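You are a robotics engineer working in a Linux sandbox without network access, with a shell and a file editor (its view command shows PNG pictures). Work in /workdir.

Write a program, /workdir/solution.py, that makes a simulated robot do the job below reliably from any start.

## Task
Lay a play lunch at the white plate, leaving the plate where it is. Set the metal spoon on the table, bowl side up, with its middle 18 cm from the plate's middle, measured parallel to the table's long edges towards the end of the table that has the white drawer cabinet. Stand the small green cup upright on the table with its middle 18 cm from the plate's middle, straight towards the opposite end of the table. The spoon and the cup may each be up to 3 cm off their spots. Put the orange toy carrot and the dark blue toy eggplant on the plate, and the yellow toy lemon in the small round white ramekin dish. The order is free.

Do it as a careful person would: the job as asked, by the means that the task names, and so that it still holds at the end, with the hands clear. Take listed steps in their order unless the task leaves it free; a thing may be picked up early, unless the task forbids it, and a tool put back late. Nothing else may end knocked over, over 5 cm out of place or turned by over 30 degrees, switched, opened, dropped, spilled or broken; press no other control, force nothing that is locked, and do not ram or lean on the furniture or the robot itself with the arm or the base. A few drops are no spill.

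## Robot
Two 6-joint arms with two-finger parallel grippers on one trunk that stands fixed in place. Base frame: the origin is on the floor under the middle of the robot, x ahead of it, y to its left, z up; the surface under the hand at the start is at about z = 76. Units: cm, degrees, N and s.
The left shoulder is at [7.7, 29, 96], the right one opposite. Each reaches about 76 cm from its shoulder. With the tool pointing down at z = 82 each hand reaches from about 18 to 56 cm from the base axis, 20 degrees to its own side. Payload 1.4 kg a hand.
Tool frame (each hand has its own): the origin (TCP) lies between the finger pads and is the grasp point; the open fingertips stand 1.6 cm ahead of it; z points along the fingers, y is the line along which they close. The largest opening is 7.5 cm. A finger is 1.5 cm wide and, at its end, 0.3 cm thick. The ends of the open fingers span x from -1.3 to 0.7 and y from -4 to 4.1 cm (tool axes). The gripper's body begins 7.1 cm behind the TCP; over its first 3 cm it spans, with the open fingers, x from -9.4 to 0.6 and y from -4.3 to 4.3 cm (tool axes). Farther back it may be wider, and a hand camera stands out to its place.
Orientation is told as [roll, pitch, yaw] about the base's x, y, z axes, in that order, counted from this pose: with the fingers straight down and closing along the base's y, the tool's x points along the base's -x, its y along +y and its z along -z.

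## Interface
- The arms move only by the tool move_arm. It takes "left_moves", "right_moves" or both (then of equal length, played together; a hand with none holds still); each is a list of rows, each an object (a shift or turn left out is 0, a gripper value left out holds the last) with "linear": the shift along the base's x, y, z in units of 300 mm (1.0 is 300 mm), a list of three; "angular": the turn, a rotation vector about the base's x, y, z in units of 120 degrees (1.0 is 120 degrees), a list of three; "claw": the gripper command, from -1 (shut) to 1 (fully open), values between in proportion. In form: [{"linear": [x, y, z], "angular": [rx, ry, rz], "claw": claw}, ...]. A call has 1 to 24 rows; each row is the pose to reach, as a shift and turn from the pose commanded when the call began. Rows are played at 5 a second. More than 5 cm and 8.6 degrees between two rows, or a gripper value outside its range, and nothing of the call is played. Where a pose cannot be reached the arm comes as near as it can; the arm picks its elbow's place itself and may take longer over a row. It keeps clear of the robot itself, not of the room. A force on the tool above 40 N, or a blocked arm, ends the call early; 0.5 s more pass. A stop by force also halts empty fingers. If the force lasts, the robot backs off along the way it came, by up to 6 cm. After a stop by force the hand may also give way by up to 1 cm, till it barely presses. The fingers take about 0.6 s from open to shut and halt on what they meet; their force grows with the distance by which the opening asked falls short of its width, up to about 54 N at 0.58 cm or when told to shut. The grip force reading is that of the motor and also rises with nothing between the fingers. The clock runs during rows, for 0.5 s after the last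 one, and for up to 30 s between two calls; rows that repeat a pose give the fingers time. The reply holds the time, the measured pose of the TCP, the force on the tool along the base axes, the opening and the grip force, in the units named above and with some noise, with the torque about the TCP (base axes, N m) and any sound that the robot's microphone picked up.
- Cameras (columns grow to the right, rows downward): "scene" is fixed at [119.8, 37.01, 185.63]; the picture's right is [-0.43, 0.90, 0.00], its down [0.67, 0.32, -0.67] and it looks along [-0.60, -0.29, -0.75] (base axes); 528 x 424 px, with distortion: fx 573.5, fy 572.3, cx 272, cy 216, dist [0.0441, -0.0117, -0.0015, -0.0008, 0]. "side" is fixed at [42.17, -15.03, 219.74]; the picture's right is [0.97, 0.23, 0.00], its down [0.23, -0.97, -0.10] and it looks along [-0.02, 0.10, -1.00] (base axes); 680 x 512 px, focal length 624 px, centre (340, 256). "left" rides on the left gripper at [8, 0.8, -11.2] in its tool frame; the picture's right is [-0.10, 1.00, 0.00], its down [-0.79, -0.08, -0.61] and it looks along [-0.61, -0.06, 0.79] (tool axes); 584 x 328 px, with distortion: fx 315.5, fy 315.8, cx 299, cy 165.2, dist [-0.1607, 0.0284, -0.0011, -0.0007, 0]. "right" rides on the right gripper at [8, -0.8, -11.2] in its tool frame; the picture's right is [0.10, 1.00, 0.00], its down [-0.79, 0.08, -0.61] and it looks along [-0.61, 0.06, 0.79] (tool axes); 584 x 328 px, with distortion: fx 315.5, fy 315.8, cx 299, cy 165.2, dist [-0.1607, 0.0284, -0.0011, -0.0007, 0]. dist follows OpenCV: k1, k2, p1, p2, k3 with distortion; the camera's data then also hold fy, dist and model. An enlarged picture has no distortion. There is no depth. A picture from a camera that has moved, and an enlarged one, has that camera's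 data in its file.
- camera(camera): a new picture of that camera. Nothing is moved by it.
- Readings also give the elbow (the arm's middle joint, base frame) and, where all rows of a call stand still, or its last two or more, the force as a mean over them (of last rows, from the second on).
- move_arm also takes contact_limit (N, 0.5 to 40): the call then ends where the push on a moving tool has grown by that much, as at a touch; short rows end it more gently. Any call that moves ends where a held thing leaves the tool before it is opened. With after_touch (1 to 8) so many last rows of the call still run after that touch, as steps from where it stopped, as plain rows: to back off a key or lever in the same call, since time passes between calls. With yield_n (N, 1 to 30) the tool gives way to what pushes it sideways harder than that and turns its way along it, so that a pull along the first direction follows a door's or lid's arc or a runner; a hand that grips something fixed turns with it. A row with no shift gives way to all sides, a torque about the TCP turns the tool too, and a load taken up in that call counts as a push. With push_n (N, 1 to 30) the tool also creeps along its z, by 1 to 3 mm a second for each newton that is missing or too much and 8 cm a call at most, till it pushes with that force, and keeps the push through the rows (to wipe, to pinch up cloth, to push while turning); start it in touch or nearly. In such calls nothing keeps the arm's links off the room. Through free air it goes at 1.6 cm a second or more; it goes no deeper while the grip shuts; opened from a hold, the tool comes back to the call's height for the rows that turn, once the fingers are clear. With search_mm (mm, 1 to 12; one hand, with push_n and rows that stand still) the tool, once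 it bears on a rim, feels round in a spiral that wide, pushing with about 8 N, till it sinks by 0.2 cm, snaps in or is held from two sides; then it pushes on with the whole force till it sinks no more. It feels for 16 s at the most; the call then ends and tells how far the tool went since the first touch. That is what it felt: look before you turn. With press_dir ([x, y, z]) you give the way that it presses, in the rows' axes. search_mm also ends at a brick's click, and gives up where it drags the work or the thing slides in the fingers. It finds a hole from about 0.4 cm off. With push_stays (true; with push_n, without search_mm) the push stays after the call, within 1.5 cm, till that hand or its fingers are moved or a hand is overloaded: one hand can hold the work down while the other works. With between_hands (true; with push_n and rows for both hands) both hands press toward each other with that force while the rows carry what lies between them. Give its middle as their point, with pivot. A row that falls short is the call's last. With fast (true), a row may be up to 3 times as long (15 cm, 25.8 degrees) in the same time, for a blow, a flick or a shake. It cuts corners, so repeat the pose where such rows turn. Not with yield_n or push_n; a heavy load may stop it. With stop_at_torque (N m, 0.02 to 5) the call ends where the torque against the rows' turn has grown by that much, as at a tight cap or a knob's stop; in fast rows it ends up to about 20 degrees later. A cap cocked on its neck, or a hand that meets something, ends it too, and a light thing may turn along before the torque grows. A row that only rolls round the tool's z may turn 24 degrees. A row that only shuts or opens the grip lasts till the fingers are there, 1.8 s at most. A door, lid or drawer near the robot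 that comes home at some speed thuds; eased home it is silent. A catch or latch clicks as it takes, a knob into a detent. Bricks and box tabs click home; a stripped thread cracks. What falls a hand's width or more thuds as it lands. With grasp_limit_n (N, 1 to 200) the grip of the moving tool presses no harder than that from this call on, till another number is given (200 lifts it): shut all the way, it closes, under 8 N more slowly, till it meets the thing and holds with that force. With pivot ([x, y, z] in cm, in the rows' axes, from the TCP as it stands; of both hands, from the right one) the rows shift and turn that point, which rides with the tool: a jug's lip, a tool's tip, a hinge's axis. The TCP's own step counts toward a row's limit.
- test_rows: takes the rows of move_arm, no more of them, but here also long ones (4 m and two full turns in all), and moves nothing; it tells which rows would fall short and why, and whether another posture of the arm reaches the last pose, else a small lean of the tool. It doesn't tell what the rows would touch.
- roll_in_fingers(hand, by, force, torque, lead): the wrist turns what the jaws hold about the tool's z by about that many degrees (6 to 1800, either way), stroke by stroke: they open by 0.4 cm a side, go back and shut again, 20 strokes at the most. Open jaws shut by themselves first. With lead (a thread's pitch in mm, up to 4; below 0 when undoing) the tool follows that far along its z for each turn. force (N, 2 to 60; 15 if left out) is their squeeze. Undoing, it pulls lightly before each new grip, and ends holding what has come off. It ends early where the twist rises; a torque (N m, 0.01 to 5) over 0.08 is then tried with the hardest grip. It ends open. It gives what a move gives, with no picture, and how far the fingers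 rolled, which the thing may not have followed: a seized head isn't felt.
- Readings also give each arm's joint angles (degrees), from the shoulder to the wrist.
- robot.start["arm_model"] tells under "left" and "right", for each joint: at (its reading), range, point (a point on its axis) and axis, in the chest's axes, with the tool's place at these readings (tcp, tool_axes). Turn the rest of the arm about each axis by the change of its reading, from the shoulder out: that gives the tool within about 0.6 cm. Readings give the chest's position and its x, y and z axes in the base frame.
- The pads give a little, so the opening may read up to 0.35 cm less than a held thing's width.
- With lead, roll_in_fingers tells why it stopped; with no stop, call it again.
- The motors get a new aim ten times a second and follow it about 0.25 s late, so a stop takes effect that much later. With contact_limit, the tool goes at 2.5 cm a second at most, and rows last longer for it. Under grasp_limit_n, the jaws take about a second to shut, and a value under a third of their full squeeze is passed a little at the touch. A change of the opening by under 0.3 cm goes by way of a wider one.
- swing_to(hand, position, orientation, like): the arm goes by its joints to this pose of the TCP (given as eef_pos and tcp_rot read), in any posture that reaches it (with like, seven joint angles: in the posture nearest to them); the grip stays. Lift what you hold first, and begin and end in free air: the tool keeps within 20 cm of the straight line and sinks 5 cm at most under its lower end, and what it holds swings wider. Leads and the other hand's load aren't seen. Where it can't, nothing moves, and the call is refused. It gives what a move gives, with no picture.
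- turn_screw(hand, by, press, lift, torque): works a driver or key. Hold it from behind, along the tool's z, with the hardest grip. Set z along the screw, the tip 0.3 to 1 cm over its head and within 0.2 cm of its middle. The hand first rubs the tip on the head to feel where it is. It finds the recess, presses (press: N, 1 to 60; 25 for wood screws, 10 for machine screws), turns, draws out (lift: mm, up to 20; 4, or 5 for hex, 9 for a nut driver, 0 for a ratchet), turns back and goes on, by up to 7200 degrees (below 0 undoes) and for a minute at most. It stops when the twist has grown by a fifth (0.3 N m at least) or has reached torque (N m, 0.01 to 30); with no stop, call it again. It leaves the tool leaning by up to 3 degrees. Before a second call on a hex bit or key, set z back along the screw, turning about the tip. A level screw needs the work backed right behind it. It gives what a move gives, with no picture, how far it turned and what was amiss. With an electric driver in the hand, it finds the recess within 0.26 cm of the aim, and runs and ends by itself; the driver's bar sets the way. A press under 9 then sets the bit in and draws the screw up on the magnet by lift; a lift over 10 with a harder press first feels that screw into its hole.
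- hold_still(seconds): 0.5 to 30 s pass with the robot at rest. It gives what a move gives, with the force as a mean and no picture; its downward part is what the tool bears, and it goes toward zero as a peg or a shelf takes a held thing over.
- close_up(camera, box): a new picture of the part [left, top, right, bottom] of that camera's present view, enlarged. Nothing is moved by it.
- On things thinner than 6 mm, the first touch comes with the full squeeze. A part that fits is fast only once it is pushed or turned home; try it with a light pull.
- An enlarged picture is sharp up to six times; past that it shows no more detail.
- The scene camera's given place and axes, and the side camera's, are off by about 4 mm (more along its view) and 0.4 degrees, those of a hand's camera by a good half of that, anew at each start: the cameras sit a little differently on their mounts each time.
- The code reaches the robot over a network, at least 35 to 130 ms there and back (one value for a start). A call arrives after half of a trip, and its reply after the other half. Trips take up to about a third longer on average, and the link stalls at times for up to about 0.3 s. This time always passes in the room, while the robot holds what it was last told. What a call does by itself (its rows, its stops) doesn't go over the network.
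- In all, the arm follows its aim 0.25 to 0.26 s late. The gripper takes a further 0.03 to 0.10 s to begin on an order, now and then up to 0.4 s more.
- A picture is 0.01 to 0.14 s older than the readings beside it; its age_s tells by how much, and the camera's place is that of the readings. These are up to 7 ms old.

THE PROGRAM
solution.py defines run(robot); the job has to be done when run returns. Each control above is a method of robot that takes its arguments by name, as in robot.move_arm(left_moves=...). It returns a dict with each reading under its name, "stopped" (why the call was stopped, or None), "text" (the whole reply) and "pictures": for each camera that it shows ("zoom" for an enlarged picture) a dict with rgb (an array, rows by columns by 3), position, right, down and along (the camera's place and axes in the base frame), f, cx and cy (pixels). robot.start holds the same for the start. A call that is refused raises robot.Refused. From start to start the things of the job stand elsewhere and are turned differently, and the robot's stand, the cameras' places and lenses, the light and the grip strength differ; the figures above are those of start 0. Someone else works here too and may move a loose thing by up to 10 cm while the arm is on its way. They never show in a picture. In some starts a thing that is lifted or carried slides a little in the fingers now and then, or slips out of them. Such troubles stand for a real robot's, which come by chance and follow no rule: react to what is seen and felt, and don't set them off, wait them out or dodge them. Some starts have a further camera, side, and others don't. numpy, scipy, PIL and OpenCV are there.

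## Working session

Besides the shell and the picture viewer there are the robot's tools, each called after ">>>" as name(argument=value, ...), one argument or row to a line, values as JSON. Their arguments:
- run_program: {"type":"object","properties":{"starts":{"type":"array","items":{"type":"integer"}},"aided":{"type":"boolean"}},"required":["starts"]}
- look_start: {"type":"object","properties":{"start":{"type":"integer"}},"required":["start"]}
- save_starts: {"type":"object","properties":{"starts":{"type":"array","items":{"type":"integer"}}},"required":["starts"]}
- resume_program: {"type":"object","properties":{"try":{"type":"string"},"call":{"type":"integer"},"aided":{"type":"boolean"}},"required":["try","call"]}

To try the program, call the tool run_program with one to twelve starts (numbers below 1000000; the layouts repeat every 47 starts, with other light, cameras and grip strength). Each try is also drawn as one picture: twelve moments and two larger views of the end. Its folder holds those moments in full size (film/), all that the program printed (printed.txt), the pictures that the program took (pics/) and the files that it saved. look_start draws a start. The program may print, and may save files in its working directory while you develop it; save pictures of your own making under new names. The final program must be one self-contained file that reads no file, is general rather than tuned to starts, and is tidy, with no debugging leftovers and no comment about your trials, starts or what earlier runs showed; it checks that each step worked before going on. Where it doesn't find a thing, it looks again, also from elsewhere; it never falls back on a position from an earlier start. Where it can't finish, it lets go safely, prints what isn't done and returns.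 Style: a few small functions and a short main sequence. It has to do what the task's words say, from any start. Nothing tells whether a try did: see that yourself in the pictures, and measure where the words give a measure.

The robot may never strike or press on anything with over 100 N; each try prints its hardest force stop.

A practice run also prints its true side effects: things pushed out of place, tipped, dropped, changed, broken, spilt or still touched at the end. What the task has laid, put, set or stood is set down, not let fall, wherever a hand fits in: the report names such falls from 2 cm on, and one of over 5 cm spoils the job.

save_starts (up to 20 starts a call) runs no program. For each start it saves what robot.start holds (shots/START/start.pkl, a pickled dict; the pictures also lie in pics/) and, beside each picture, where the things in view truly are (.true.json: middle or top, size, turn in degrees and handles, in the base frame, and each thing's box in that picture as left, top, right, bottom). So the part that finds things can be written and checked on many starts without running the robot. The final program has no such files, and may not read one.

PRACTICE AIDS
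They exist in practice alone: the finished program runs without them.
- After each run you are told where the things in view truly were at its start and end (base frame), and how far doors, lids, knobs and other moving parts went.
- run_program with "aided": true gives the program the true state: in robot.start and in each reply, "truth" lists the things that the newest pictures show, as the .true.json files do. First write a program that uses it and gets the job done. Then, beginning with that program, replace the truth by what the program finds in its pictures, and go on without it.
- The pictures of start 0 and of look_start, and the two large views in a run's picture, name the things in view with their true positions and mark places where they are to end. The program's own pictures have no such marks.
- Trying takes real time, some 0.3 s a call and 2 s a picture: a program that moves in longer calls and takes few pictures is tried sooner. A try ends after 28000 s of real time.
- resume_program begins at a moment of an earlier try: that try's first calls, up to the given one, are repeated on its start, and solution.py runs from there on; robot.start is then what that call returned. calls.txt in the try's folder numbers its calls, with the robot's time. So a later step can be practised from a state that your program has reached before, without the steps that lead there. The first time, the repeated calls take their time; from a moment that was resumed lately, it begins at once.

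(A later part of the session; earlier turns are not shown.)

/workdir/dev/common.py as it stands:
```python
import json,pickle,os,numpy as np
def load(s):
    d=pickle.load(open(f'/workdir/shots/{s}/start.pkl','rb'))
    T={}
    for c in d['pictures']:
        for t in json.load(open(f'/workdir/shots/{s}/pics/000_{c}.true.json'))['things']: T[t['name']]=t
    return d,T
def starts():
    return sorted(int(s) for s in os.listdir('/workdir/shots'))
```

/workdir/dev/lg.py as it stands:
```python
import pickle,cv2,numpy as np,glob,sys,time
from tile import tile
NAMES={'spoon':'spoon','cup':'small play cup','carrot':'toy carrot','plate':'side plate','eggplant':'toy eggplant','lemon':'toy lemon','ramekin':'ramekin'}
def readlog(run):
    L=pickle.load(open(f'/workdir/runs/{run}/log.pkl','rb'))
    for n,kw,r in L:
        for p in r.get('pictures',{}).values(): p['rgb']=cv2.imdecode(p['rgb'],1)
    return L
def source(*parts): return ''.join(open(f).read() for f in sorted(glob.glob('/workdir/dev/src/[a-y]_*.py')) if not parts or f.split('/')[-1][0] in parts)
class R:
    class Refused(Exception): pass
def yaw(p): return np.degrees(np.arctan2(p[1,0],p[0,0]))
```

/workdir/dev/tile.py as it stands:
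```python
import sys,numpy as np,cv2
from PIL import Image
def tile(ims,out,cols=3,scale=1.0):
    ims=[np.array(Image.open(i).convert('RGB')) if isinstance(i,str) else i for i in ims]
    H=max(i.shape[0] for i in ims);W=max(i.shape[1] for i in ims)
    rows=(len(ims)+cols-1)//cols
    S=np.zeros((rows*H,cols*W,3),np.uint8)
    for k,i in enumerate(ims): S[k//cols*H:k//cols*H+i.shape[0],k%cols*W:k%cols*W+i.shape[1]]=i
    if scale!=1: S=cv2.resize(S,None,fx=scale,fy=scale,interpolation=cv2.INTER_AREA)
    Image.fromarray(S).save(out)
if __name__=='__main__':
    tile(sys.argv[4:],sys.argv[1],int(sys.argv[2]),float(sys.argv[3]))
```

View /workdir/runs/009_start0/film.png

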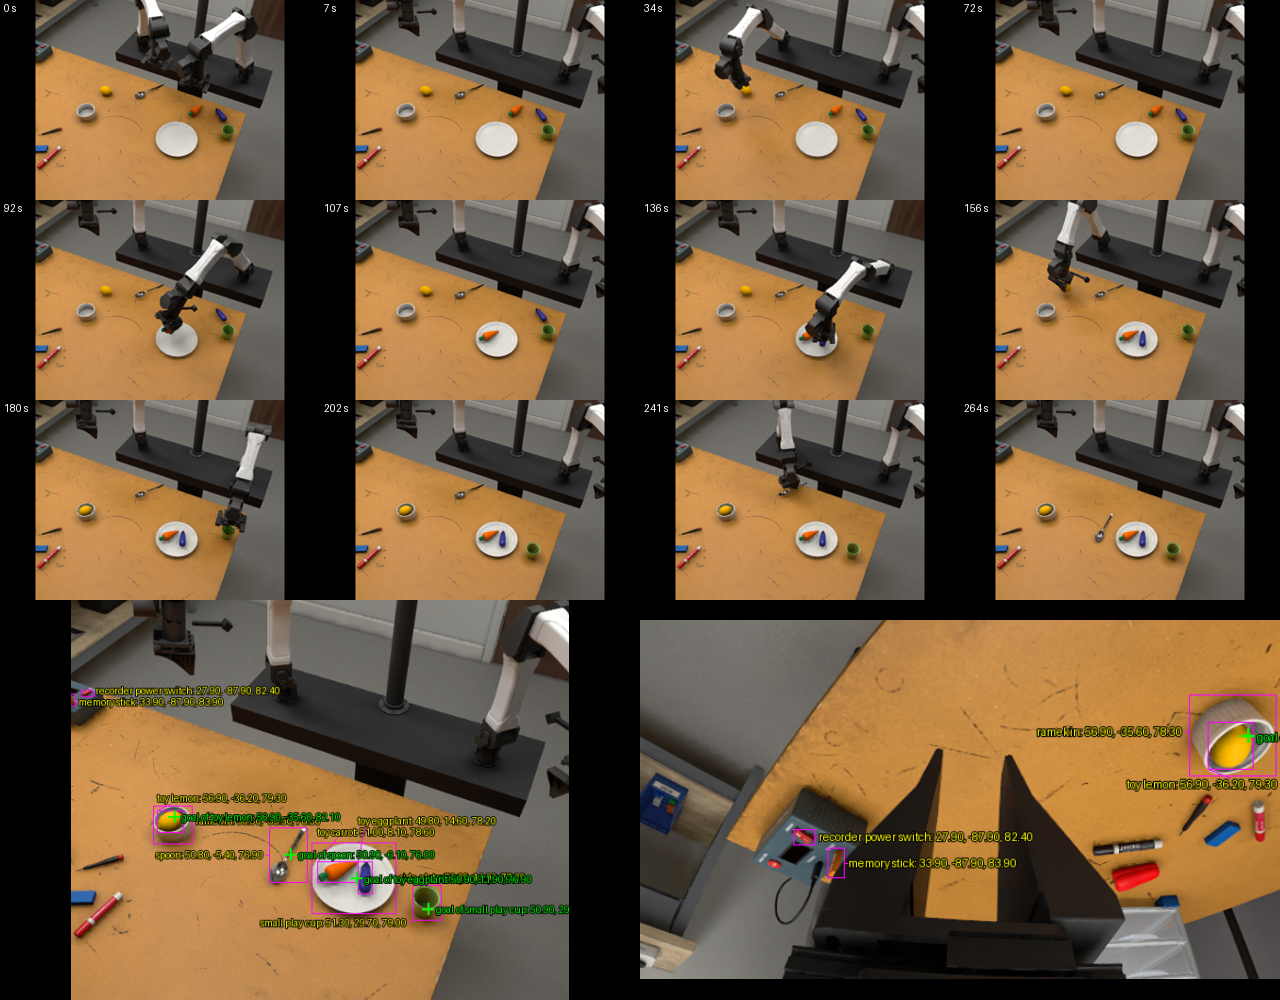

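```bash
cd /workdir/dev; ls ../runs/009_start0 ../runs/009_start0/film; cat > sh.py <<'EOF'
# summary of a run's log: notes with errors against the truth (if aided)
from lg import *
from scipy.spatial.transform import Rotation
np.set_printoptions(precision=2,suppress=True,linewidth=200)
def rawlog(run): return pickle.load(open(f'/workdir/runs/{run}/log.pkl','rb'))
for run in sys.argv[1:]:
    L=rawlog(run);truth={};t=0;print('=====',run)
    on=False
    for i,(n,kw,r) in enumerate(L):
        for x in r.get('truth',[]) or []: truth[x['name']]=x
        t=r.get('time_s',t)
        if n=='move_arm' and (r['stopped'] or 'sound' in r['text'].lower() or 'heard' in r['text'].lower()): print(i,t,'  STOP/SOUND',r['stopped'],[l for l in r['text'].split('\n') if 'sound' in l.lower() or 'heard' in l.lower()])
        if n!='note': continue
        tag=kw['tag']
        if tag in('target','hold','dish'):
            p,e=kw['pose'],kw['expected'];d=p[:3,3]-e[:3,3]
            rv=Rotation.from_matrix(e[:3,:3].T@p[:3,:3]).as_rotvec(degrees=True)
            tr=truth.get(NAMES[kw['kind']],{})
            print(i,t,'  ',tag,kw['kind'],'at',p[:3,3],'d',d,'rot',rv.round(0),'sup %.2f vis %.2f'%(kw['support'],kw['visible']),'w',kw.get('width',''),'true',tr.get('middle'))
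        elif tag=='plan': h=kw['hold'];print(i,t,'PLAN',kw['kind'],kw['arm'],'tilt',round(np.degrees(np.arccos(-h[2,2]))),'relay' if kw['relay'] else '')
        elif tag=='grip': print(i,t,'   grip w',kw['width'],'tool',kw['tool'][:3,3],'short %.2f'%kw['short'])
        elif tag=='put': print(i,t,'   put',kw['pose'][:3,3],'short %.2f'%kw['short'],'true',truth.get(NAMES[kw['kind']],{}).get('middle'))
        elif tag=='look': print(i,t,'look, missing',[k for k in NAMES if k not in kw['found']])
        elif tag!='things1': print(i,t,tag,{k:v for k,v in kw.items() if k!='tag'})
EOF
python3 sh.py 009_start0 009_start6
```

```text
../runs/009_start0:
calls.txt
film
film.png
log.pkl
pics
printed.txt
solution.py

../runs/009_start0/film:
00_0s.png
01_7s.png
02_34s.png
03_72s.png
04_92s.png
05_107s.png
06_136s.png
07_156s.png
08_180s.png
09_202s.png
10_241s.png
11_264s.png
===== 009_start0
52 47.5 look, missing []
54 47.5 PLAN carrot left tilt 10 
57 82.5    target carrot at [28.78 13.45 76.  ] d [-0.17 -0.11 -0.  ] rot [ 0.  0. -0.] sup 0.93 vis 0.89 w  true None
60 83.8    target carrot at [28.85 13.42 76.  ] d [ 0.07 -0.03 -0.  ] rot [0. 0. 0.] sup 0.94 vis 0.90 w  true None
63 87.5    grip w 3.81 tool [29.93 13.01 77.99] short 0.23
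66 88.5    hold carrot at [28.13 13.63 77.57] d [-0.58  0.06 -0.76] rot [ 0. 20. -3.] sup 0.96 vis 0.65 w 3.81 true None
70 92.8    hold carrot at [50.32  7.93 79.91] d [ 0.44 -0.27  0.65] rot [  0. -12.   0.] sup 0.90 vis 0.61 w 3.81 true None
71 92.8    dish plate at [50.62 11.32 76.03] d [ 0.49 -0.29  0.02] rot [ 0. -0. -4.] sup 1.00 vis 0.35 w  true None
78 99.9    put [50.53  7.77 76.92] short 0.16 true None
90 107.3 look, missing []
92 107.3 PLAN eggplant left tilt 0 
95 116.5    target eggplant at [26.24 25.93 76.  ] d [-0.08 -0.15  0.  ] rot [-0. -0. -1.] sup 1.00 vis 0.87 w  true None
98 118.1    target eggplant at [26.23 25.95 76.  ] d [-0.01  0.02 -0.  ] rot [ 0.  0. -0.] sup 1.00 vis 0.92 w  true None
101 121.6    grip w 3.01 tool [26.78 26.71 77.81] short 0.15
104 122.6    hold eggplant at [26.05 26.   78.36] d [ 0.02  0.08 -0.11] rot [-0. -2. -0.] sup 1.00 vis 0.59 w 3.01 true None
108 127.5    hold eggplant at [48.94 14.48 82.45] d [-0.04 -0.02 -0.06] rot [ 0.  2. -0.] sup 0.99 vis 0.60 w 3.01 true None
109 127.5    dish plate at [50.34 11.6  76.05] d [ 0.21 -0.01  0.04] rot [-0. -0.  1.] sup 1.00 vis 0.40 w  true None
114 133.2    put [49.31 14.44 76.86] short 0.04 true None
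126 139.9 look, missing []
128 139.9 PLAN lemon right tilt 20 
131 148.1    target lemon at [ 38.84 -35.51  76.  ] d [0.28 0.58 0.  ] rot [ 0.  0. -1.] sup 1.00 vis 1.00 w  true None
134 149.5    target lemon at [ 38.93 -35.65  76.  ] d [ 0.09 -0.14  0.  ] rot [-0.  0. -4.] sup 0.99 vis 1.00 w  true None
139 155.0    grip w 4.99 tool [ 38.97 -35.23  79.16] short 0.16
142 156.0    hold lemon at [ 38.86 -35.35  78.86] d [0.17 0.31 0.65] rot [ -0. -24. -11.] sup 0.56 vis 0.64 w 4.99 true None
146 160.1    hold lemon at [ 56.15 -36.22  82.36] d [ 0.11  0.04 -0.04] rot [-0.  3.  4.] sup 1.00 vis 0.57 w 4.99 true None
147 160.1    dish ramekin at [ 56.23 -36.16  76.  ] d [ 0.11  0.03 -0.  ] rot [-0.  0.  0.] sup 1.00 vis 0.57 w  true None
151 164.5    put [ 56.37 -36.14  77.23] short 0.15 true None
162 170.9 look, missing ['ramekin']
164 170.9 PLAN cup left tilt 10 
167 177.9    target cup at [37.38 32.61 76.  ] d [-0.05  0.02  0.  ] rot [-0. -0.  0.] sup 1.00 vis 1.00 w  true None
172 181.4    target cup at [37.43 32.73 76.01] d [0.05 0.13 0.01] rot [-0. -0.  6.] sup 1.00 vis 1.00 w  true None
176 185.7    grip w 5.81 tool [36.96 32.74 80.39] short 0.11
179 186.9    hold cup at [37.09 32.57 78.31] d [-0.24 -0.11 -0.03] rot [-0.  4.  0.] sup 1.00 vis 0.52 w 5.81 true None
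184 191.5    hold cup at [50.01 29.55 77.89] d [-0.01 -0.03 -0.01] rot [-0.  1.  0.] sup 1.00 vis 0.53 w 5.81 true None
189 196.1    put [50.28 29.68 76.13] short 0.20 true None
200 202.1 look, missing ['ramekin']
202 202.1 PLAN spoon right tilt 0 
205 210.8    target spoon at [ 26.82 -15.04  76.  ] d [0.24 0.05 0.  ] rot [-0. -0.  1.] sup 1.00 vis 0.88 w  true None
209 213.4    target spoon at [ 26.77 -15.09  76.  ] d [-0.06 -0.05 -0.  ] rot [-0.  0. -0.] sup 1.00 vis 0.80 w  true None
213 218.1    grip w 0.78 tool [ 25.23 -14.23  77.63] short 0.08
216 219.2    hold spoon at [ 26.56 -15.33  78.42] d [ 0.1  -0.08  0.17] rot [-0. 11.  0.] sup 1.00 vis 0.36 w 0.78 true None
217 221.7   STOP/SOUND stopped in row 7 (right hand): the held thing left the tool; the commanded pose is now the measured one []
228 227.3 look, missing ['ramekin']
230 227.3 PLAN spoon right tilt 0 
233 235.2    target spoon at [ 24.77 -13.89  76.  ] d [0.02 0.14 0.  ] rot [ 0. -0. -2.] sup 1.00 vis 0.84 w  true None
236 236.8    target spoon at [ 24.68 -13.95  76.  ] d [-0.09 -0.06 -0.  ] rot [ 0.  0. -1.] sup 0.99 vis 0.81 w  true None
239 240.6    grip w 0.79 tool [ 23.16 -13.13  77.64] short 0.13
242 241.7    hold spoon at [ 24.44 -14.05  78.94] d [-0.02  0.01  0.36] rot [ 0. 18.  2.] sup 1.00 vis 0.37 w 0.79 true None
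246 246.5    hold spoon at [50.04 -6.28 78.61] d [-0.16 -0.02 -0.47] rot [ 0. -7. -2.] sup 1.00 vis 0.37 w 0.78 true None
254 254.2    put [50.01 -6.42 76.59] short 0.12 true None
265 260.8 look, missing ['ramekin']
===== 009_start6
51 46.5 look, missing ['ramekin']
53 46.5 PLAN carrot left tilt 30 
56 82.6    target carrot at [28.29 11.57 76.  ] d [ 0.15 -0.33 -0.  ] rot [-0.  0.  1.] sup 1.00 vis 0.91 w  true None
59 84.2    target carrot at [28.29 11.45 75.99] d [-0.   -0.12 -0.  ] rot [-0.  0. -0.] sup 1.00 vis 0.91 w  true None
62 88.0    grip w 3.83 tool [28.69 10.1  77.96] short 0.33
65 88.9    hold carrot at [27.98 11.5  76.6 ] d [ 0.17 -0.36 -1.51] rot [-0.  8.  1.] sup 0.96 vis 0.69 w 3.83 true None
69 94.1    hold carrot at [61.65  9.65 80.64] d [ 0.38 -0.11  0.95] rot [ -0. -14.   1.] sup 0.89 vis 0.61 w 3.83 true None
70 94.1    dish plate at [61.38 12.87 76.02] d [ 0.59 -0.33  0.02] rot [ 0. -0.  2.] sup 1.00 vis 0.39 w  true None
74 97.1    hold carrot at [59.54 10.51 79.07] d [-0.22  0.04 -0.78] rot [ 0. 13. -1.] sup 0.95 vis 0.68 w 3.83 true None
75 97.1    dish plate at [61.13 13.   76.04] d [-0.25  0.13  0.02] rot [ 0. -0.  1.] sup 1.00 vis 0.34 w  true None
79 101.2    put [60.83  9.41 76.98] short 0.20 true None
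91 108.2 look, missing []
93 108.2 PLAN eggplant left tilt 30 
96 118.9    target eggplant at [38.14 12.19 75.99] d [-0.08 -0.66 -0.  ] rot [-0. -0. -2.] sup 0.97 vis 1.00 w  true None
99 120.5    target eggplant at [38.1  12.   75.99] d [-0.04 -0.19 -0.  ] rot [-0. -0. -1.] sup 0.98 vis 1.00 w  true None
102 124.0    grip w 3.06 tool [38.42 13.7  77.86] short 0.15
105 125.2    hold eggplant at [38.02 12.06 77.98] d [-0.12 -0.03 -0.54] rot [-0. -5. -1.] sup 0.77 vis 0.53 w 3.06 true None
111 131.9    hold eggplant at [61.09 16.51 79.09] d [-0.46  0.39  0.23] rot [0. 1. 5.] sup 0.95 vis 0.51 w 2.96 true None
112 131.9    dish plate at [61.06 12.99 76.04] d [ 0.26 -0.2   0.04] rot [-0.  0.  3.] sup 0.88 vis 0.36 w  true None
118 138.3    put [62.03 15.96 76.68] short 0.19 true None
130 145.1 look, missing []
132 145.1 PLAN lemon right tilt 10 
135 152.5    target lemon at [ 31.82 -35.58  76.01] d [-0.41 -0.01  0.01] rot [-0.  0. -2.] sup 1.00 vis 1.00 w  true None
140 156.0    target lemon at [ 31.47 -35.44  76.01] d [-0.35  0.14  0.  ] rot [  0.   0. -12.] sup 0.90 vis 1.00 w  true None
143 159.8    grip w 4.94 tool [ 30.88 -35.11  79.03] short 0.29
146 160.9    hold lemon at [ 31.34 -35.58  79.12] d [-0.02  0.01  0.62] rot [  0. -19.  -8.] sup 0.85 vis 0.55 w 4.94 true None
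158 165.9 look, missing []
160 165.9 PLAN lemon right tilt 10 
163 174.0    target lemon at [ 31.52 -35.99  76.01] d [-0.52 -0.03  0.01] rot [ 0.  0. -3.] sup 1.00 vis 1.00 w  true None
166 175.6    target lemon at [ 31.47 -36.07  76.01] d [-0.05 -0.08  0.  ] rot [-0.  0.  1.] sup 1.00 vis 1.00 w  true None
169 179.2    grip w 4.98 tool [ 30.85 -35.84  79.04] short 0.28
172 180.2    hold lemon at [ 31.67 -36.19  78.54] d [ 0.21 -0.14  0.15] rot [  0. -13.  -9.] sup 0.85 vis 0.55 w 4.98 true None
176 184.3    hold lemon at [ 49.55 -21.27  82.08] d [-0.16  0.2  -0.48] rot [ 0. 18.  6.] sup 1.00 vis 0.57 w 4.98 true None
177 184.3    dish ramekin at [ 49.67 -20.85  75.99] d [ 0.04  0.56 -0.01] rot [-0.  0. -2.] sup 1.00 vis 0.65 w  true None
182 188.3    hold lemon at [ 49.66 -20.84  81.98] d [-0.02  0.05  0.01] rot [-0.  1.  1.] sup 1.00 vis 0.57 w 4.98 true None
183 188.3    dish ramekin at [ 49.63 -21.06  75.99] d [-0.04 -0.21 -0.  ] rot [-0.  0. -2.] sup 1.00 vis 0.66 w  true None
186 191.7    put [ 49.61 -21.1   77.65] short 0.07 true None
197 197.8 look, missing ['ramekin']
199 197.8 PLAN cup left tilt 30 
202 205.0    target cup at [43.94 35.32 75.99] d [-0.41 -0.03 -0.  ] rot [-0.  0. -0.] sup 0.99 vis 0.83 w  true None
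205 206.5    target cup at [44.04 35.37 75.98] d [ 0.1   0.05 -0.01] rot [-0.  0. -4.] sup 0.99 vis 1.00 w  true None
209 210.6    grip w 5.85 tool [43.72 35.34 80.37] short 0.27
212 211.7    hold cup at [43.51 35.52 77.89] d [ 0.04  0.22 -0.04] rot [ 0.  4. -0.] sup 1.00 vis 0.62 w 5.85 true None
216 215.4    hold cup at [60.86 30.94 78.04] d [ 0.12 -0.01 -0.06] rot [ 0. -1. -0.] sup 0.96 vis 0.63 w 5.85 true None
222 221.8    put [60.72 31.28 75.96] short 0.11 true None
233 228.0 look, missing ['ramekin']
235 228.0 PLAN spoon left tilt 44 
238 236.9    target spoon at [49.47 -7.03 76.  ] d [ 0.77 -0.94  0.  ] rot [-0. -0.  1.] sup 1.00 vis 0.91 w  true None
245 242.7    target spoon at [49.65 -7.07 76.01] d [ 0.19 -0.04  0.01] rot [-0. -0. -0.] sup 0.99 vis 0.98 w  true None
249 247.4    grip w 0.68 tool [47.9  -6.07 77.79] short 0.15
252 248.7    hold spoon at [48.42 -6.25 78.14] d [-0.98  0.68 -0.01] rot [-0.  1. -0.] sup 1.00 vis 0.47 w 0.68 true None
253 251.8   STOP/SOUND stopped in row 10 (left hand): the held thing left the tool; the commanded pose is now the measured one []
264 259.5 look, missing ['ramekin']
266 259.5 PLAN spoon left tilt 44 
269 268.6    target spoon at [50.14 -7.09 76.  ] d [ 0.38 -1.03  0.  ] rot [ 0. -0. -2.] sup 0.95 vis 0.91 w  true None
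276 274.2    target spoon at [50.07 -7.03 76.  ] d [-0.08  0.06  0.  ] rot [ 0. -0.  1.] sup 0.93 vis 0.87 w  true None
279 278.1    grip w 0.67 tool [48.29 -6.   77.79] short 0.16
282 279.1    hold spoon at [49.44 -6.23 76.72] d [-0.04  0.24 -0.25] rot [1. 0. 1.] sup 0.95 vis 0.55 w 0.67 true None
288 285.5    hold spoon at [60.7  -4.85 78.03] d [-0.17  0.05 -0.02] rot [ 1.  1. -0.] sup 1.00 vis 0.56 w 0.67 true None
298 296.0    put [60.72 -4.7  75.84] short 0.19 true None
309 303.9 look, missing ['ramekin']
```

```bash
cd /workdir/dev; python3 - <<'EOF'
from lg import *
np.set_printoptions(precision=2,suppress=True,linewidth=200)
for run,i in (('009_start0',217),('009_start6',253)):
    L=readlog(run)
    n,kw,r=L[i]
    print(r['text']); print([ (np.round(np.array(x['linear'])*30,1).tolist(),np.round(np.array(x['angular'])*120).tolist()) for x in list(kw.values())[0]])
    print(r.keys(), r['pictures'].keys())
    print(L[i-5][2].get('text'))
print(L[0][2].keys()); print([k for k in L[5][2]])
EOF
python3 sh.py 009_start13; sed -n 1,12p ../runs/009_start0/calls.txt
```

```text
time_s: 221.7
left_eef_pos: [23.7, 50.83, 101.95]
left_tcp_rot: [-0.2, -16.3, 48.7]
left_ft_force: [-0.4, -0.2, -0.6]
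left_moment: [0.0, -0.06, -0.03]
left_grip_width: 7.5
left_finger_force: 0.0
left_joint angles: [-49.8, -4.5, 0.0, 99.4, 68.9, 89.5, -1.1]
left_elbow: [5.75, 29.89, 122.21]
right_eef_pos: [29.65, -10.76, 83.29]
right_tcp_rot: [3.8, -1.3, -26.2]
right_ft_force: [-0.3, 0.2, -0.9]
right_moment: [0.02, 0.0, -0.01]
right_grip_width: 0.01
right_finger_force: 41.4
right_joint angles: [31.6, 17.3, 0.0, 119.7, 39.1, 89.1, 57.8]
right_elbow: [14.3, -24.8, 121.06]
right joints allow a turn about the tool's z of: [60.0, -190.0]
chest position: [-0.01, 0.01, 96.01]
chest axes: [[1.0, 0.0, 0.0], [0.0, 1.0, 0.0], [0.0, 0.0, 1.0]]
stopped in row 7 (right hand): the held thing left the tool; the commanded pose is now the measured one
[([0.4, 0.3, 2.7], [0.0, -1.0, -0.0]), ([0.4, 0.3, 5.5], [0.0, -1.0, -0.0]), ([0.2, -0.0, 7.7], [0.0, -0.0, -0.0]), ([1.8, 0.7, 5.6], [-0.0, -0.0, 1.0]), ([3.6, 1.5, 3.6], [-0.0, -1.0, 3.0]), ([5.5, 2.3, 1.6], [-0.0, -1.0, 5.0]), ([7.2, 3.0, -0.0], [-1.0, -1.0, 7.0]), ([9.8, 4.0, -0.1], [-1.0, -2.0, 10.0]), ([12.4, 5.0, -0.2], [-1.0, -3.0, 13.0]), ([15.1, 5.9, -0.4], [-1.0, -4.0, 16.0]), ([17.8, 6.6, -0.5], [-2.0, -5.0, 20.0]), ([20.5, 7.2, -0.6], [-2.0, -6.0, 24.0]), ([23.0, 7.7, -0.4], [-3.0, -7.0, 28.0]), ([23.1, 8.0, 0.3], [-3.0, -8.0, 28.0])]
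dict_keys(['stopped', 'text', 'time_s', 'left_eef_pos', 'left_tcp_rot', 'left_ft_force', 'left_moment', 'left_grip_width', 'left_finger_force', 'left_joint angles', 'left_elbow', 'right_eef_pos', 'right_tcp_rot', 'right_ft_force', 'right_moment', 'right_grip_width', 'right_finger_force', 'right_joint angles', 'right_elbow', "right joints allow a turn about the tool's z of", 'chest position', 'chest axes', 'stopped in row 7 (right hand)', 'truth', 'pictures']) dict_keys([])
time_s: 218.1
left_eef_pos: [23.66, 50.82, 101.97]
left_tcp_rot: [-0.2, -16.2, 48.7]
left_ft_force: [1.6, 1.9, 0.8]
left_mean force: [1.76, 1.71, 1.21]
left_moment: [0.03, 0.0, -0.03]
left_grip_width: 7.5
left_finger_force: 0.1
left_joint angles: [-49.8, -4.5, 0.0, 99.3, 69.0, 89.5, -1.1]
left_elbow: [5.75, 29.89, 122.21]
right_eef_pos: [25.42, -12.93, 77.88]
right_tcp_rot: [3.2, -0.3, -30.5]
right_ft_force: [-0.1, 0.3, 1.5]
right_mean force: [-0.12, 0.83, 1.31]
right_moment: [-0.1, -0.02, 0.01]
right_grip_width: 0.78
right_finger_force: 41.3
right_joint angles: [31.8, 17.6, 0.0, 135.9, 23.4, 88.7, 62.4]
right_elbow: [14.54, -24.58, 121.03]
right joints allow a turn about the tool's z of: [50.0, -150.0]
chest position: [-0.01, 0.01, 96.01]
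chest axes: [[1.0, 0.0, 0.0], [0.0, 1.0, 0.0], [0.0, 0.0, 1.0]]
time_s: 251.8
left_eef_pos: [59.35, -5.23, 81.75]
left_tcp_rot: [4.6, -48.1, -25.0]
left_ft_force: [4.8, -4.3, 0.5]
left_moment: [0.03, 0.08, -0.01]
left_grip_width: 0.02
left_finger_force: 43.9
left_joint angles: [36.3, 62.0, 0.0, 58.3, 12.7, 103.0, 7.7]
left_elbow: [26.29, 15.26, 108.32]
right_eef_pos: [20.96, -48.81, 101.79]
right_tcp_rot: [-3.2, -7.9, -47.6]
right_ft_force: [0.2, 0.4, 0.4]
right_moment: [-0.01, 0.01, 0.0]
right_grip_width: 5.76
right_finger_force: 0.2
right_joint angles: [-49.1, -4.1, 0.0, 99.1, 77.0, 93.0, -1.5]
right_elbow: [5.89, -29.88, 122.26]
left joints allow a turn about the tool's z of: [120.0, -110.0]
chest position: [-0.01, 0.01, 96.01]
chest axes: [[1.0, 0.0, 0.0], [0.0, 1.0, 0.0], [0.0, 0.0, 1.0]]
stopped in row 10 (left hand): the held thing left the tool; the commanded pose is now the measured one
[([0.1, -0.1, 0.1], [-0.0, -0.0, 0.0]), ([-0.5, 0.5, -1.3], [1.0, 1.0, 0.0]), ([-0.1, 0.1, -0.8], [0.0, 0.0, 0.0]), ([-0.1, 0.1, -0.9], [1.0, 1.0, 0.0]), ([2.6, 0.0, -1.2], [1.0, 0.0, 2.0]), ([5.5, 0.1, -1.3], [0.0, 0.0, 5.0]), ([8.3, 0.5, -1.4], [0.0, -0.0, 7.0]), ([11.1, 1.3, -1.5], [0.0, -1.0, 9.0]), ([12.1, 1.4, -0.3], [-1.0, -2.0, 10.0]), ([12.2, 1.3, 0.0], [-1.0, -2.0, 10.0])]
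dict_keys(['stopped', 'text', 'time_s', 'left_eef_pos', 'left_tcp_rot', 'left_ft_force', 'left_moment', 'left_grip_width', 'left_finger_force', 'left_joint angles', 'left_elbow', 'right_eef_pos', 'right_tcp_rot', 'right_ft_force', 'right_moment', 'right_grip_width', 'right_finger_force', 'right_joint angles', 'right_elbow', "left joints allow a turn about the tool's z of", 'chest position', 'chest axes', 'stopped in row 10 (left hand)', 'truth', 'pictures']) dict_keys([])
time_s: 247.4
left_eef_pos: [47.23, -6.08, 78.18]
left_tcp_rot: [4.7, -45.1, -34.5]
left_ft_force: [-3.5, 3.7, 2.4]
left_mean force: [-3.7, 2.92, 2.45]
left_moment: [0.09, 0.06, 0.02]
left_grip_width: 0.68
left_finger_force: 44.2
left_joint angles: [44.1, 47.4, 0.0, 94.5, -6.0, 101.5, 6.9]
left_elbow: [21.21, 14.81, 114.01]
right_eef_pos: [20.96, -48.8, 101.78]
right_tcp_rot: [-3.2, -7.9, -47.7]
right_ft_force: [-0.2, -0.6, -0.2]
right_mean force: [0.6, 0.02, -0.84]
right_moment: [-0.05, -0.02, -0.04]
right_grip_width: 5.76
right_finger_force: 0.1
right_joint angles: [-49.2, -4.1, 0.0, 99.2, 77.0, 93.0, -1.5]
right_elbow: [5.89, -29.88, 122.26]
left joints allow a turn about the tool's z of: [120.0, -110.0]
chest position: [-0.01, 0.01, 96.01]
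chest axes: [[1.0, 0.0, 0.0], [0.0, 1.0, 0.0], [0.0, 0.0, 1.0]]
dict_keys(['stopped', 'text', 'time_s', 'left_eef_pos', 'left_tcp_rot', 'left_ft_force', 'left_moment', 'left_grip_width', 'left_finger_force', 'left_joint angles', 'left_elbow', 'right_eef_pos', 'right_tcp_rot', 'right_ft_force', 'right_moment', 'right_grip_width', 'right_finger_force', 'right_joint angles', 'right_elbow', 'chest position', 'chest axes', 'truth', 'pictures', 'arm_model'])
['stopped', 'text', 'taken', 'truth', 'pictures']
===== 009_start13
52 52.8 look, missing []
54 52.8 PLAN carrot left tilt 30 
57 91.6    target carrot at [33.3   2.38 76.  ] d [ 0.13  0.02 -0.  ] rot [-0.  0. -0.] sup 1.00 vis 0.90 w  true None
61 94.6    target carrot at [33.51  2.37 75.99] d [ 0.21 -0.01 -0.  ] rot [-0.  0.  0.] sup 1.00 vis 0.92 w  true None
65 99.5    grip w 3.84 tool [33.98  1.16 78.02] short 0.38
68 100.6    hold carrot at [32.93  2.   76.08] d [ 0.03 -0.7  -1.87] rot [0. 7. 1.] sup 0.92 vis 0.76 w 3.84 true None
74 108.4    hold carrot at [60.64 10.79 80.06] d [ 0.43 -0.08  1.  ] rot [ -0. -16.   2.] sup 0.87 vis 0.67 w 3.84 true None
75 108.4    dish plate at [59.91 14.05 75.99] d [ 0.06 -0.13 -0.01] rot [-0. -0.  2.] sup 1.00 vis 0.39 w  true None
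82 114.8    hold carrot at [58.78 11.08 79.76] d [-0.36  0.04 -0.71] rot [ 0. 15. -2.] sup 0.96 vis 0.75 w 3.84 true None
83 114.8    dish plate at [59.86 13.85 76.01] d [-0.05 -0.2   0.02] rot [ 0. -0.  1.] sup 1.00 vis 0.37 w  true None
91 124.6    put [60.3  10.41 76.81] short 0.11 true None
103 131.6 look, missing []
105 131.6 PLAN eggplant left tilt 20 
108 144.2    target eggplant at [33.8  26.98 76.  ] d [ 0.06 -0.15 -0.  ] rot [-0. -0. -1.] sup 0.95 vis 1.00 w  true None
115 150.1    target eggplant at [33.81 27.08 75.99] d [ 0.01  0.1  -0.  ] rot [-0. -0. -0.] sup 0.96 vis 1.00 w  true None
121 156.9    grip w 3.03 tool [33.9  28.81 77.99] short 0.07
124 157.9    hold eggplant at [33.46 26.63 77.74] d [ 0.02 -0.35 -0.56] rot [0. 0. 3.] sup 1.00 vis 0.51 w 3.03 true None
129 163.9    hold eggplant at [59.41 17.26 81.72] d [-0.52  0.04  0.42] rot [ 0. -1. -1.] sup 0.96 vis 0.50 w 3.02 true None
130 163.9    dish plate at [59.83 14.   75.99] d [-0.02 -0.19 -0.01] rot [0. 0. 2.] sup 1.00 vis 0.42 w  true None
133 167.7    put [59.97 16.93 76.81] short 0.19 true None
145 174.5 look, missing []
147 174.5 PLAN lemon right tilt 10 
150 185.4    target lemon at [ 28.28 -31.6   76.  ] d [0.02 0.33 0.  ] rot [ 0. -0. -4.] sup 1.00 vis 1.00 w  true None
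155 189.2    target lemon at [ 28.26 -31.66  76.  ] d [-0.02 -0.06  0.  ] rot [-0. -0. -1.] sup 1.00 vis 1.00 w  true None
158 192.8    grip w 4.98 tool [ 27.76 -32.04  78.77] short 0.55
161 194.1    hold lemon at [ 28.08 -31.9   78.74] d [-0.13 -0.25  0.16] rot [-0.  2.  1.] sup 1.00 vis 0.53 w 4.98 true None
165 199.1    hold lemon at [ 44.8  -37.08  82.11] d [ 0.21 -0.01 -0.15] rot [-0.  1. -2.] sup 1.00 vis 0.53 w 4.98 true None
166 199.1    dish ramekin at [ 44.47 -37.36  75.99] d [-0.02 -0.26 -0.01] rot [-0. -0.  0.] sup 1.00 vis 0.69 w  true None
174 208.4    put [ 44.5  -37.34  77.95] short 0.08 true None
185 214.3 look, missing ['ramekin']
187 214.3 PLAN cup left tilt 30 
190 222.1    target cup at [50.25 37.55 75.99] d [-0.27 -0.29 -0.01] rot [-0. -0. -1.] sup 1.00 vis 1.00 w  true None
195 225.8    target cup at [50.29 37.76 75.98] d [ 0.05  0.21 -0.01] rot [-0.  0.  2.] sup 0.98 vis 1.00 w  true None
198 229.0    grip w 6.01 tool [49.9  37.72 80.33] short 0.18
201 230.2    hold cup at [50.24 37.62 78.16] d [ 0.02 -0.05 -0.18] rot [ 0.  4. -0.] sup 1.00 vis 0.65 w 6.01 true None
206 235.2    hold cup at [59.86 32.16 77.83] d [ 0.14 -0.   -0.07] rot [ 1. -1. -1.] sup 0.97 vis 0.66 w 6.01 true None
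211 240.2    put [59.69 32.26 75.88] short 0.19 true None
222 246.5 look, missing ['ramekin']
224 246.5 PLAN spoon right tilt 30 
227 255.7    target spoon at [ 43.91 -16.2   76.  ] d [-0.42 -0.06  0.  ] rot [-0. -0.  1.] sup 1.00 vis 0.86 w  true None
230 257.4    target spoon at [ 43.86 -16.27  76.  ] d [-0.05 -0.08  0.  ] rot [-0.  0. -0.] sup 1.00 vis 0.88 w  true None
233 261.1    grip w 0.73 tool [ 42.19 -15.03  77.86] short 0.27
236 262.2    hold spoon at [ 43.05 -16.78  77.54] d [-0.08  0.04 -0.14] rot [-0.  2.  0.] sup 1.00 vis 0.44 w 0.73 true None
240 266.9    hold spoon at [60.17 -3.74 78.25] d [ 0.2  -0.02 -0.03] rot [ 0.  1. -0.] sup 1.00 vis 0.44 w 0.74 true None
251 278.0    put [59.93 -3.71 76.13] short 0.18 true None
262 286.1 look, missing ['ramekin']
1 2.9 s move_arm
2 5.9 s move_arm
3 5.9 s camera
4 6.1 s camera
5 7.1 s camera
6 7.3 s close_up
7 7.8 s close_up
8 8.7 s close_up
9 9.6 s close_up
10 10.2 s close_up
11 10.6 s close_up
12 11.8 s close_up
```

```bash
cd /workdir/dev; cat tile.py; cat > hv2.py <<'EOF'
# tile hand pictures at given log indices: hv2.py OUT RUN:i,i,i ...
from lg import *
ims=[]
for a in sys.argv[2:]:
    run,idx=a.split(':');L=readlog(run)
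    for i in map(int,idx.split(',')):
        while not L[i][2].get('pictures'): i-=1
        im=list(L[i][2]['pictures'].values())[0]['rgb'][:,:,::-1].copy()
        cv2.putText(im,f'{run[4:]}:{i}',(4,16),0,0.55,(0,255,0),2);ims.append(im)
H=max(i.shape[0] for i in ims);W=max(i.shape[1] for i in ims);n=3 if len(ims)>4 else 2
out=np.zeros((H*((len(ims)+n-1)//n),W*n,3),np.uint8)
for k,im in enumerate(ims): out[H*(k//n):H*(k//n)+im.shape[0],W*(k%n):W*(k%n)+im.shape[1]]=im
cv2.imwrite(sys.argv[1],out)
EOF
python3 hv2.py /tmp/a.png 009_start0:209,216,242,246 009_start6:245,252,282,288 009_start13:236
```

```text
import sys,numpy as np,cv2
from PIL import Image
def tile(ims,out,cols=3,scale=1.0):
    ims=[np.array(Image.open(i).convert('RGB')) if isinstance(i,str) else i for i in ims]
    H=max(i.shape[0] for i in ims);W=max(i.shape[1] for i in ims)
    rows=(len(ims)+cols-1)//cols
    S=np.zeros((rows*H,cols*W,3),np.uint8)
    for k,i in enumerate(ims): S[k//cols*H:k//cols*H+i.shape[0],k%cols*W:k%cols*W+i.shape[1]]=i
    if scale!=1: S=cv2.resize(S,None,fx=scale,fy=scale,interpolation=cv2.INTER_AREA)
    Image.fromarray(S).save(out)
if __name__=='__main__':
    tile(sys.argv[4:],sys.argv[1],int(sys.argv[2]),float(sys.argv[3]))
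```

View /tmp/a.png

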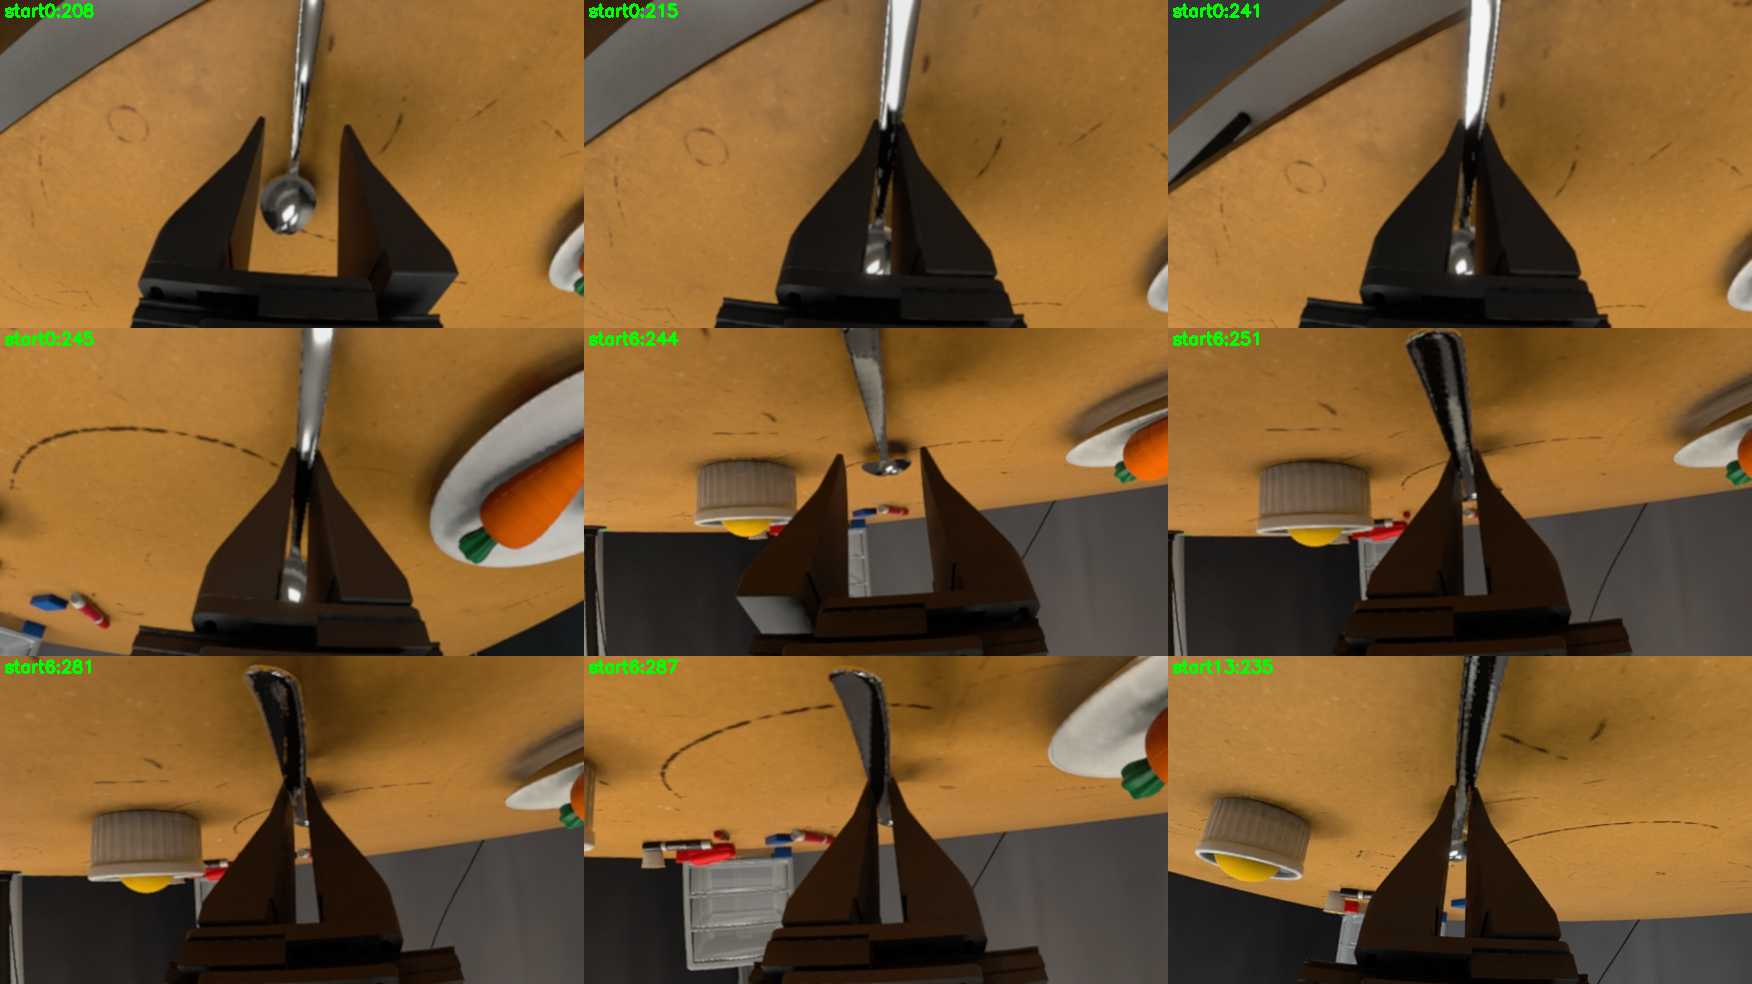

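```bash
cd /workdir/dev; cat zv.py | head -30; python3 hv2.py /tmp/a.png 009_start0:66,70,142 009_start13:68,74,82 009_start6:146,172,176
```

```text
from lg import *
exec(source('a','b','c'))
def draw(v,rgb,kind,pose):
    im=rgb.copy()
    cv2.drawContours(im,[c[:,None] for c in contours(v.masks[kind])],-1,(255,0,255),1)
    if pose is not None: cv2.drawContours(im,[c[:,None] for c in contours(v.cover(SHAPES[kind].parts,pose))],-1,(0,255,255),1)
    return im
if __name__=='__main__':
  ims=[];kinds=sys.argv[1].split(',')
  for s in (0,3,11,20,6,10,12,27):
    L=readlog(f'007_start{s}');T={t['name']:t for t in L[0][2]['truth']};o=[]
    for i,(n,kw,r) in enumerate(L):
        if kw.get('tag')=='zoom':
            k=kw['kind'];p=L[i-1][2]['pictures']['zoom'];v=View('scene',p);t=T[NAMES[k]]
            t0=time.time();c=candidates(v,k,lambda p:apart(p,shift(*t['centre']))<12)
            if not c: o.append(k[:3]+' NONE')
            else:
                e=c[0].pose[:2,3]-t['centre'][:2];dy=(yaw(c[0].pose)-t['yaw']+90)%180-90
                o.append(f"{k[:3]} {c[0].support:.2f} {e[0]:.1f},{e[1]:.1f}"+(f' Y{dy:.0f}' if not SHAPES[k].round else ''))
            if k in kinds:
                im=draw(v,p['rgb'],k,c[0].pose if c else None);H,W=im.shape[:2];ims.append(cv2.resize(im[H//8:-H//8,W//6:-W//6],(340,300)))
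    print(s,p['rgb'].shape[:2],' | '.join(o))
  tile(ims,'t.png',4,1)
```

View /tmp/a.png

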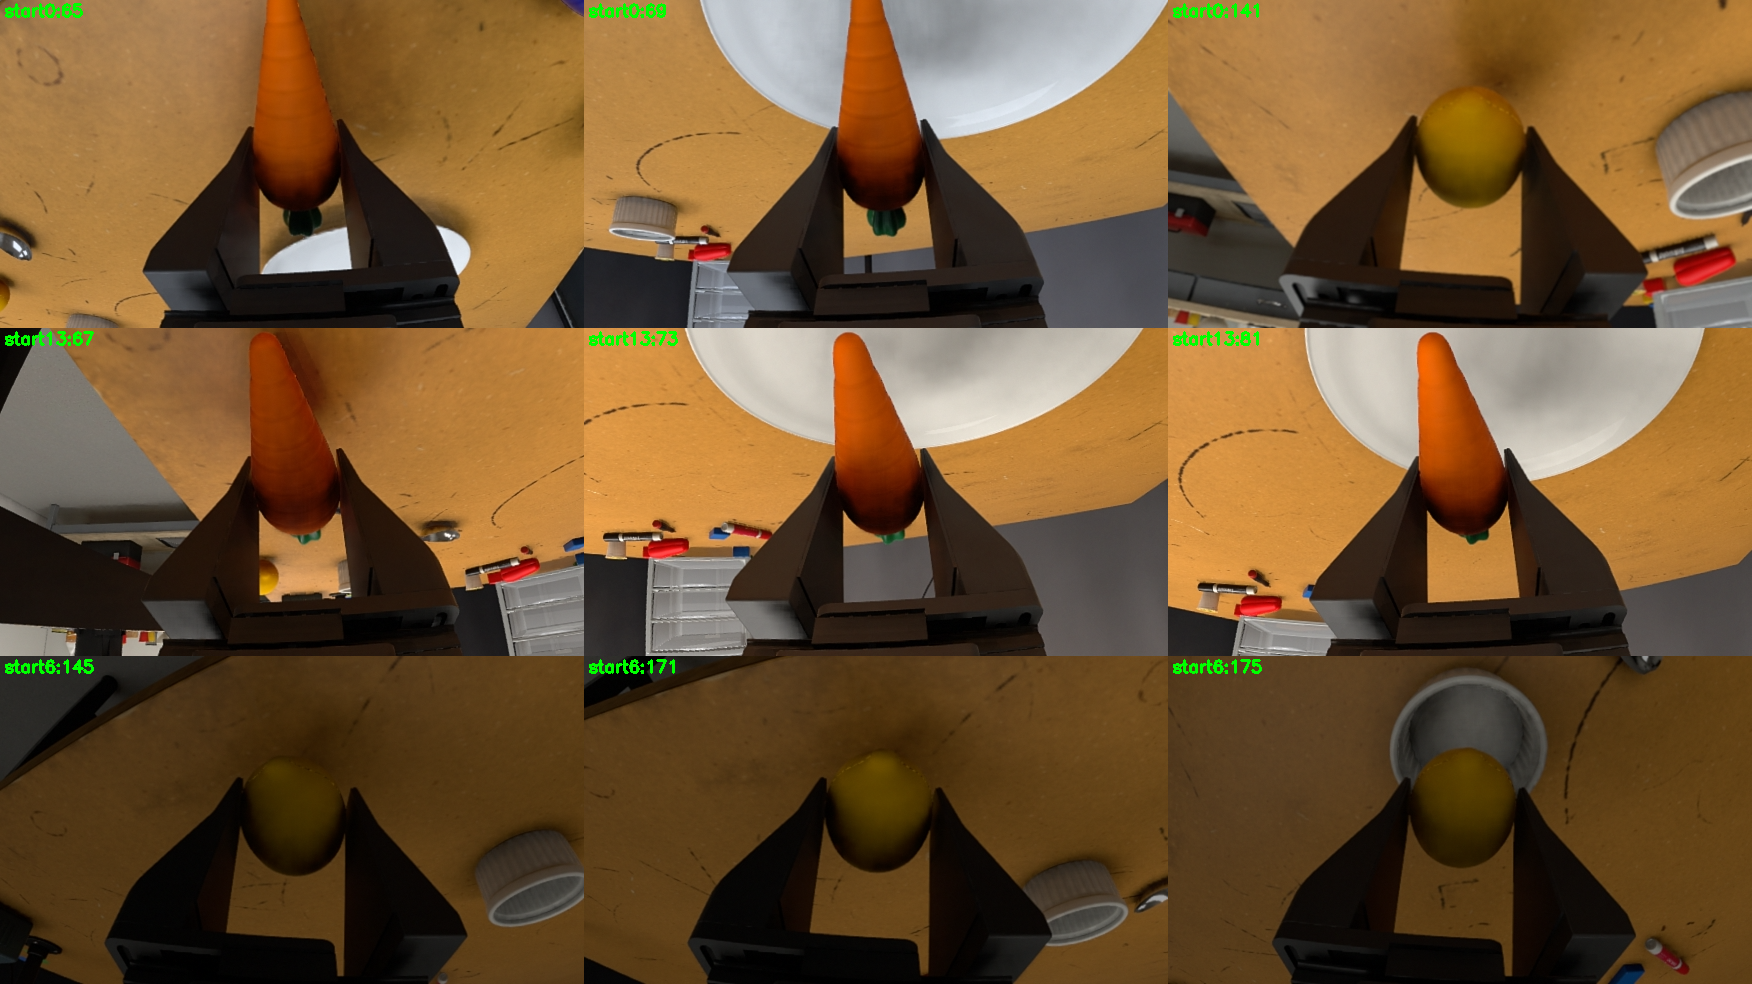

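```bash
cd /workdir/dev; cat st.py; cat tp.py
```

```text
from lg import *
exec(source('a','b'))
np.set_printoptions(precision=2,suppress=True,linewidth=200,floatmode='fixed')
L=readlog(sys.argv[1]);r=R();r.start=L[0][2]
A={n:Arm(r,n) for n in HANDS};C={n:A[n].pose for n in HANDS}
for n,kw,rep in L:
    if n=='move_arm':
        h='left' if 'left_moves' in kw else 'right';a=A[h];row=kw[h+'_moves'][-1]
        C[h]=C[h].copy();C[h][:3,3]+=np.array(row['linear'])*30;C[h][:3,:3]=Rotation.from_rotvec(np.array(row['angular'])*120,degrees=True).as_matrix()@C[h][:3,:3]
        q0=a.reading;a.take(rep);aim=a.inverse(C[h])
        if len(kw[h+'_moves'])==2 or a.reading[1]>35: print(h[0],len(kw[h+'_moves']),'moved',a.reading-q0,'aim-read',aim-a.reading,'pos',np.array(rep[h+'_eef_pos']))
# planner on the true layouts
from lg import *
from common import *
exec(source(*'abcdef'))
def world(s,rng=None):
    d,T=load(s);r=R();r.start=d;sc=Scene(r)
    sc.table=t=Table([View(c,d['pictures'][c]) for c in sc.fixed]);t.clutter=np.zeros((0,3))
    a=np.radians(T['work table']['yaw']);t.along=np.array([np.cos(a),np.sin(a),0])
    v=View('side',d['pictures']['side'])
    for k,n in NAMES.items():
        p=shift(*T[n]['centre'][:2],76)@turn('z',T[n]['yaw'])
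        if k in VEGETABLES:
            vs=[View(c,d['pictures'][c]) for c in sc.fixed]
            p=max((p,p@turn('z',180)),key=lambda p:sum(fit(v,k,p,ON_TABLE).support for v in vs))
        sc.things[k]=p
    return sc
def tilt(p): return np.degrees(np.arccos(-p[2,2]))
if __name__=='__main__':
  for s in map(int,sys.argv[1:]):
    sc=world(s);o=[];t0=time.time()
    for k in LOOSE:
      for step in range(2):
        P=plans(sc,k)
        if not P: o.append(k[:3]+' NONE');break
        c,p=P[0];tools,costs=put_options(sc,Relief(sc,k),p.arm,k,p.hold,p.places or goal_places(sc,k));t=tools[costs.argmin()]
        sc.things[k]=t@np.linalg.inv(p.hold)
        o.append(f"{k[:3]} {p.arm.name[0]}{'*' if p.places else ''} c{c:.0f} t{tilt(p.hold):.0f}/{tilt(t):.0f} z{sc.things[k][2,3]-76:.1f} d{apart(sc.things[k],sc.goal(k)):.1f} b{p.arm.inverse(t)[2]-13.76:.0f}")
        if not p.places: break
    print(s,' | '.join(o),f'{time.time()-t0:.0f}s',flush=True)
```

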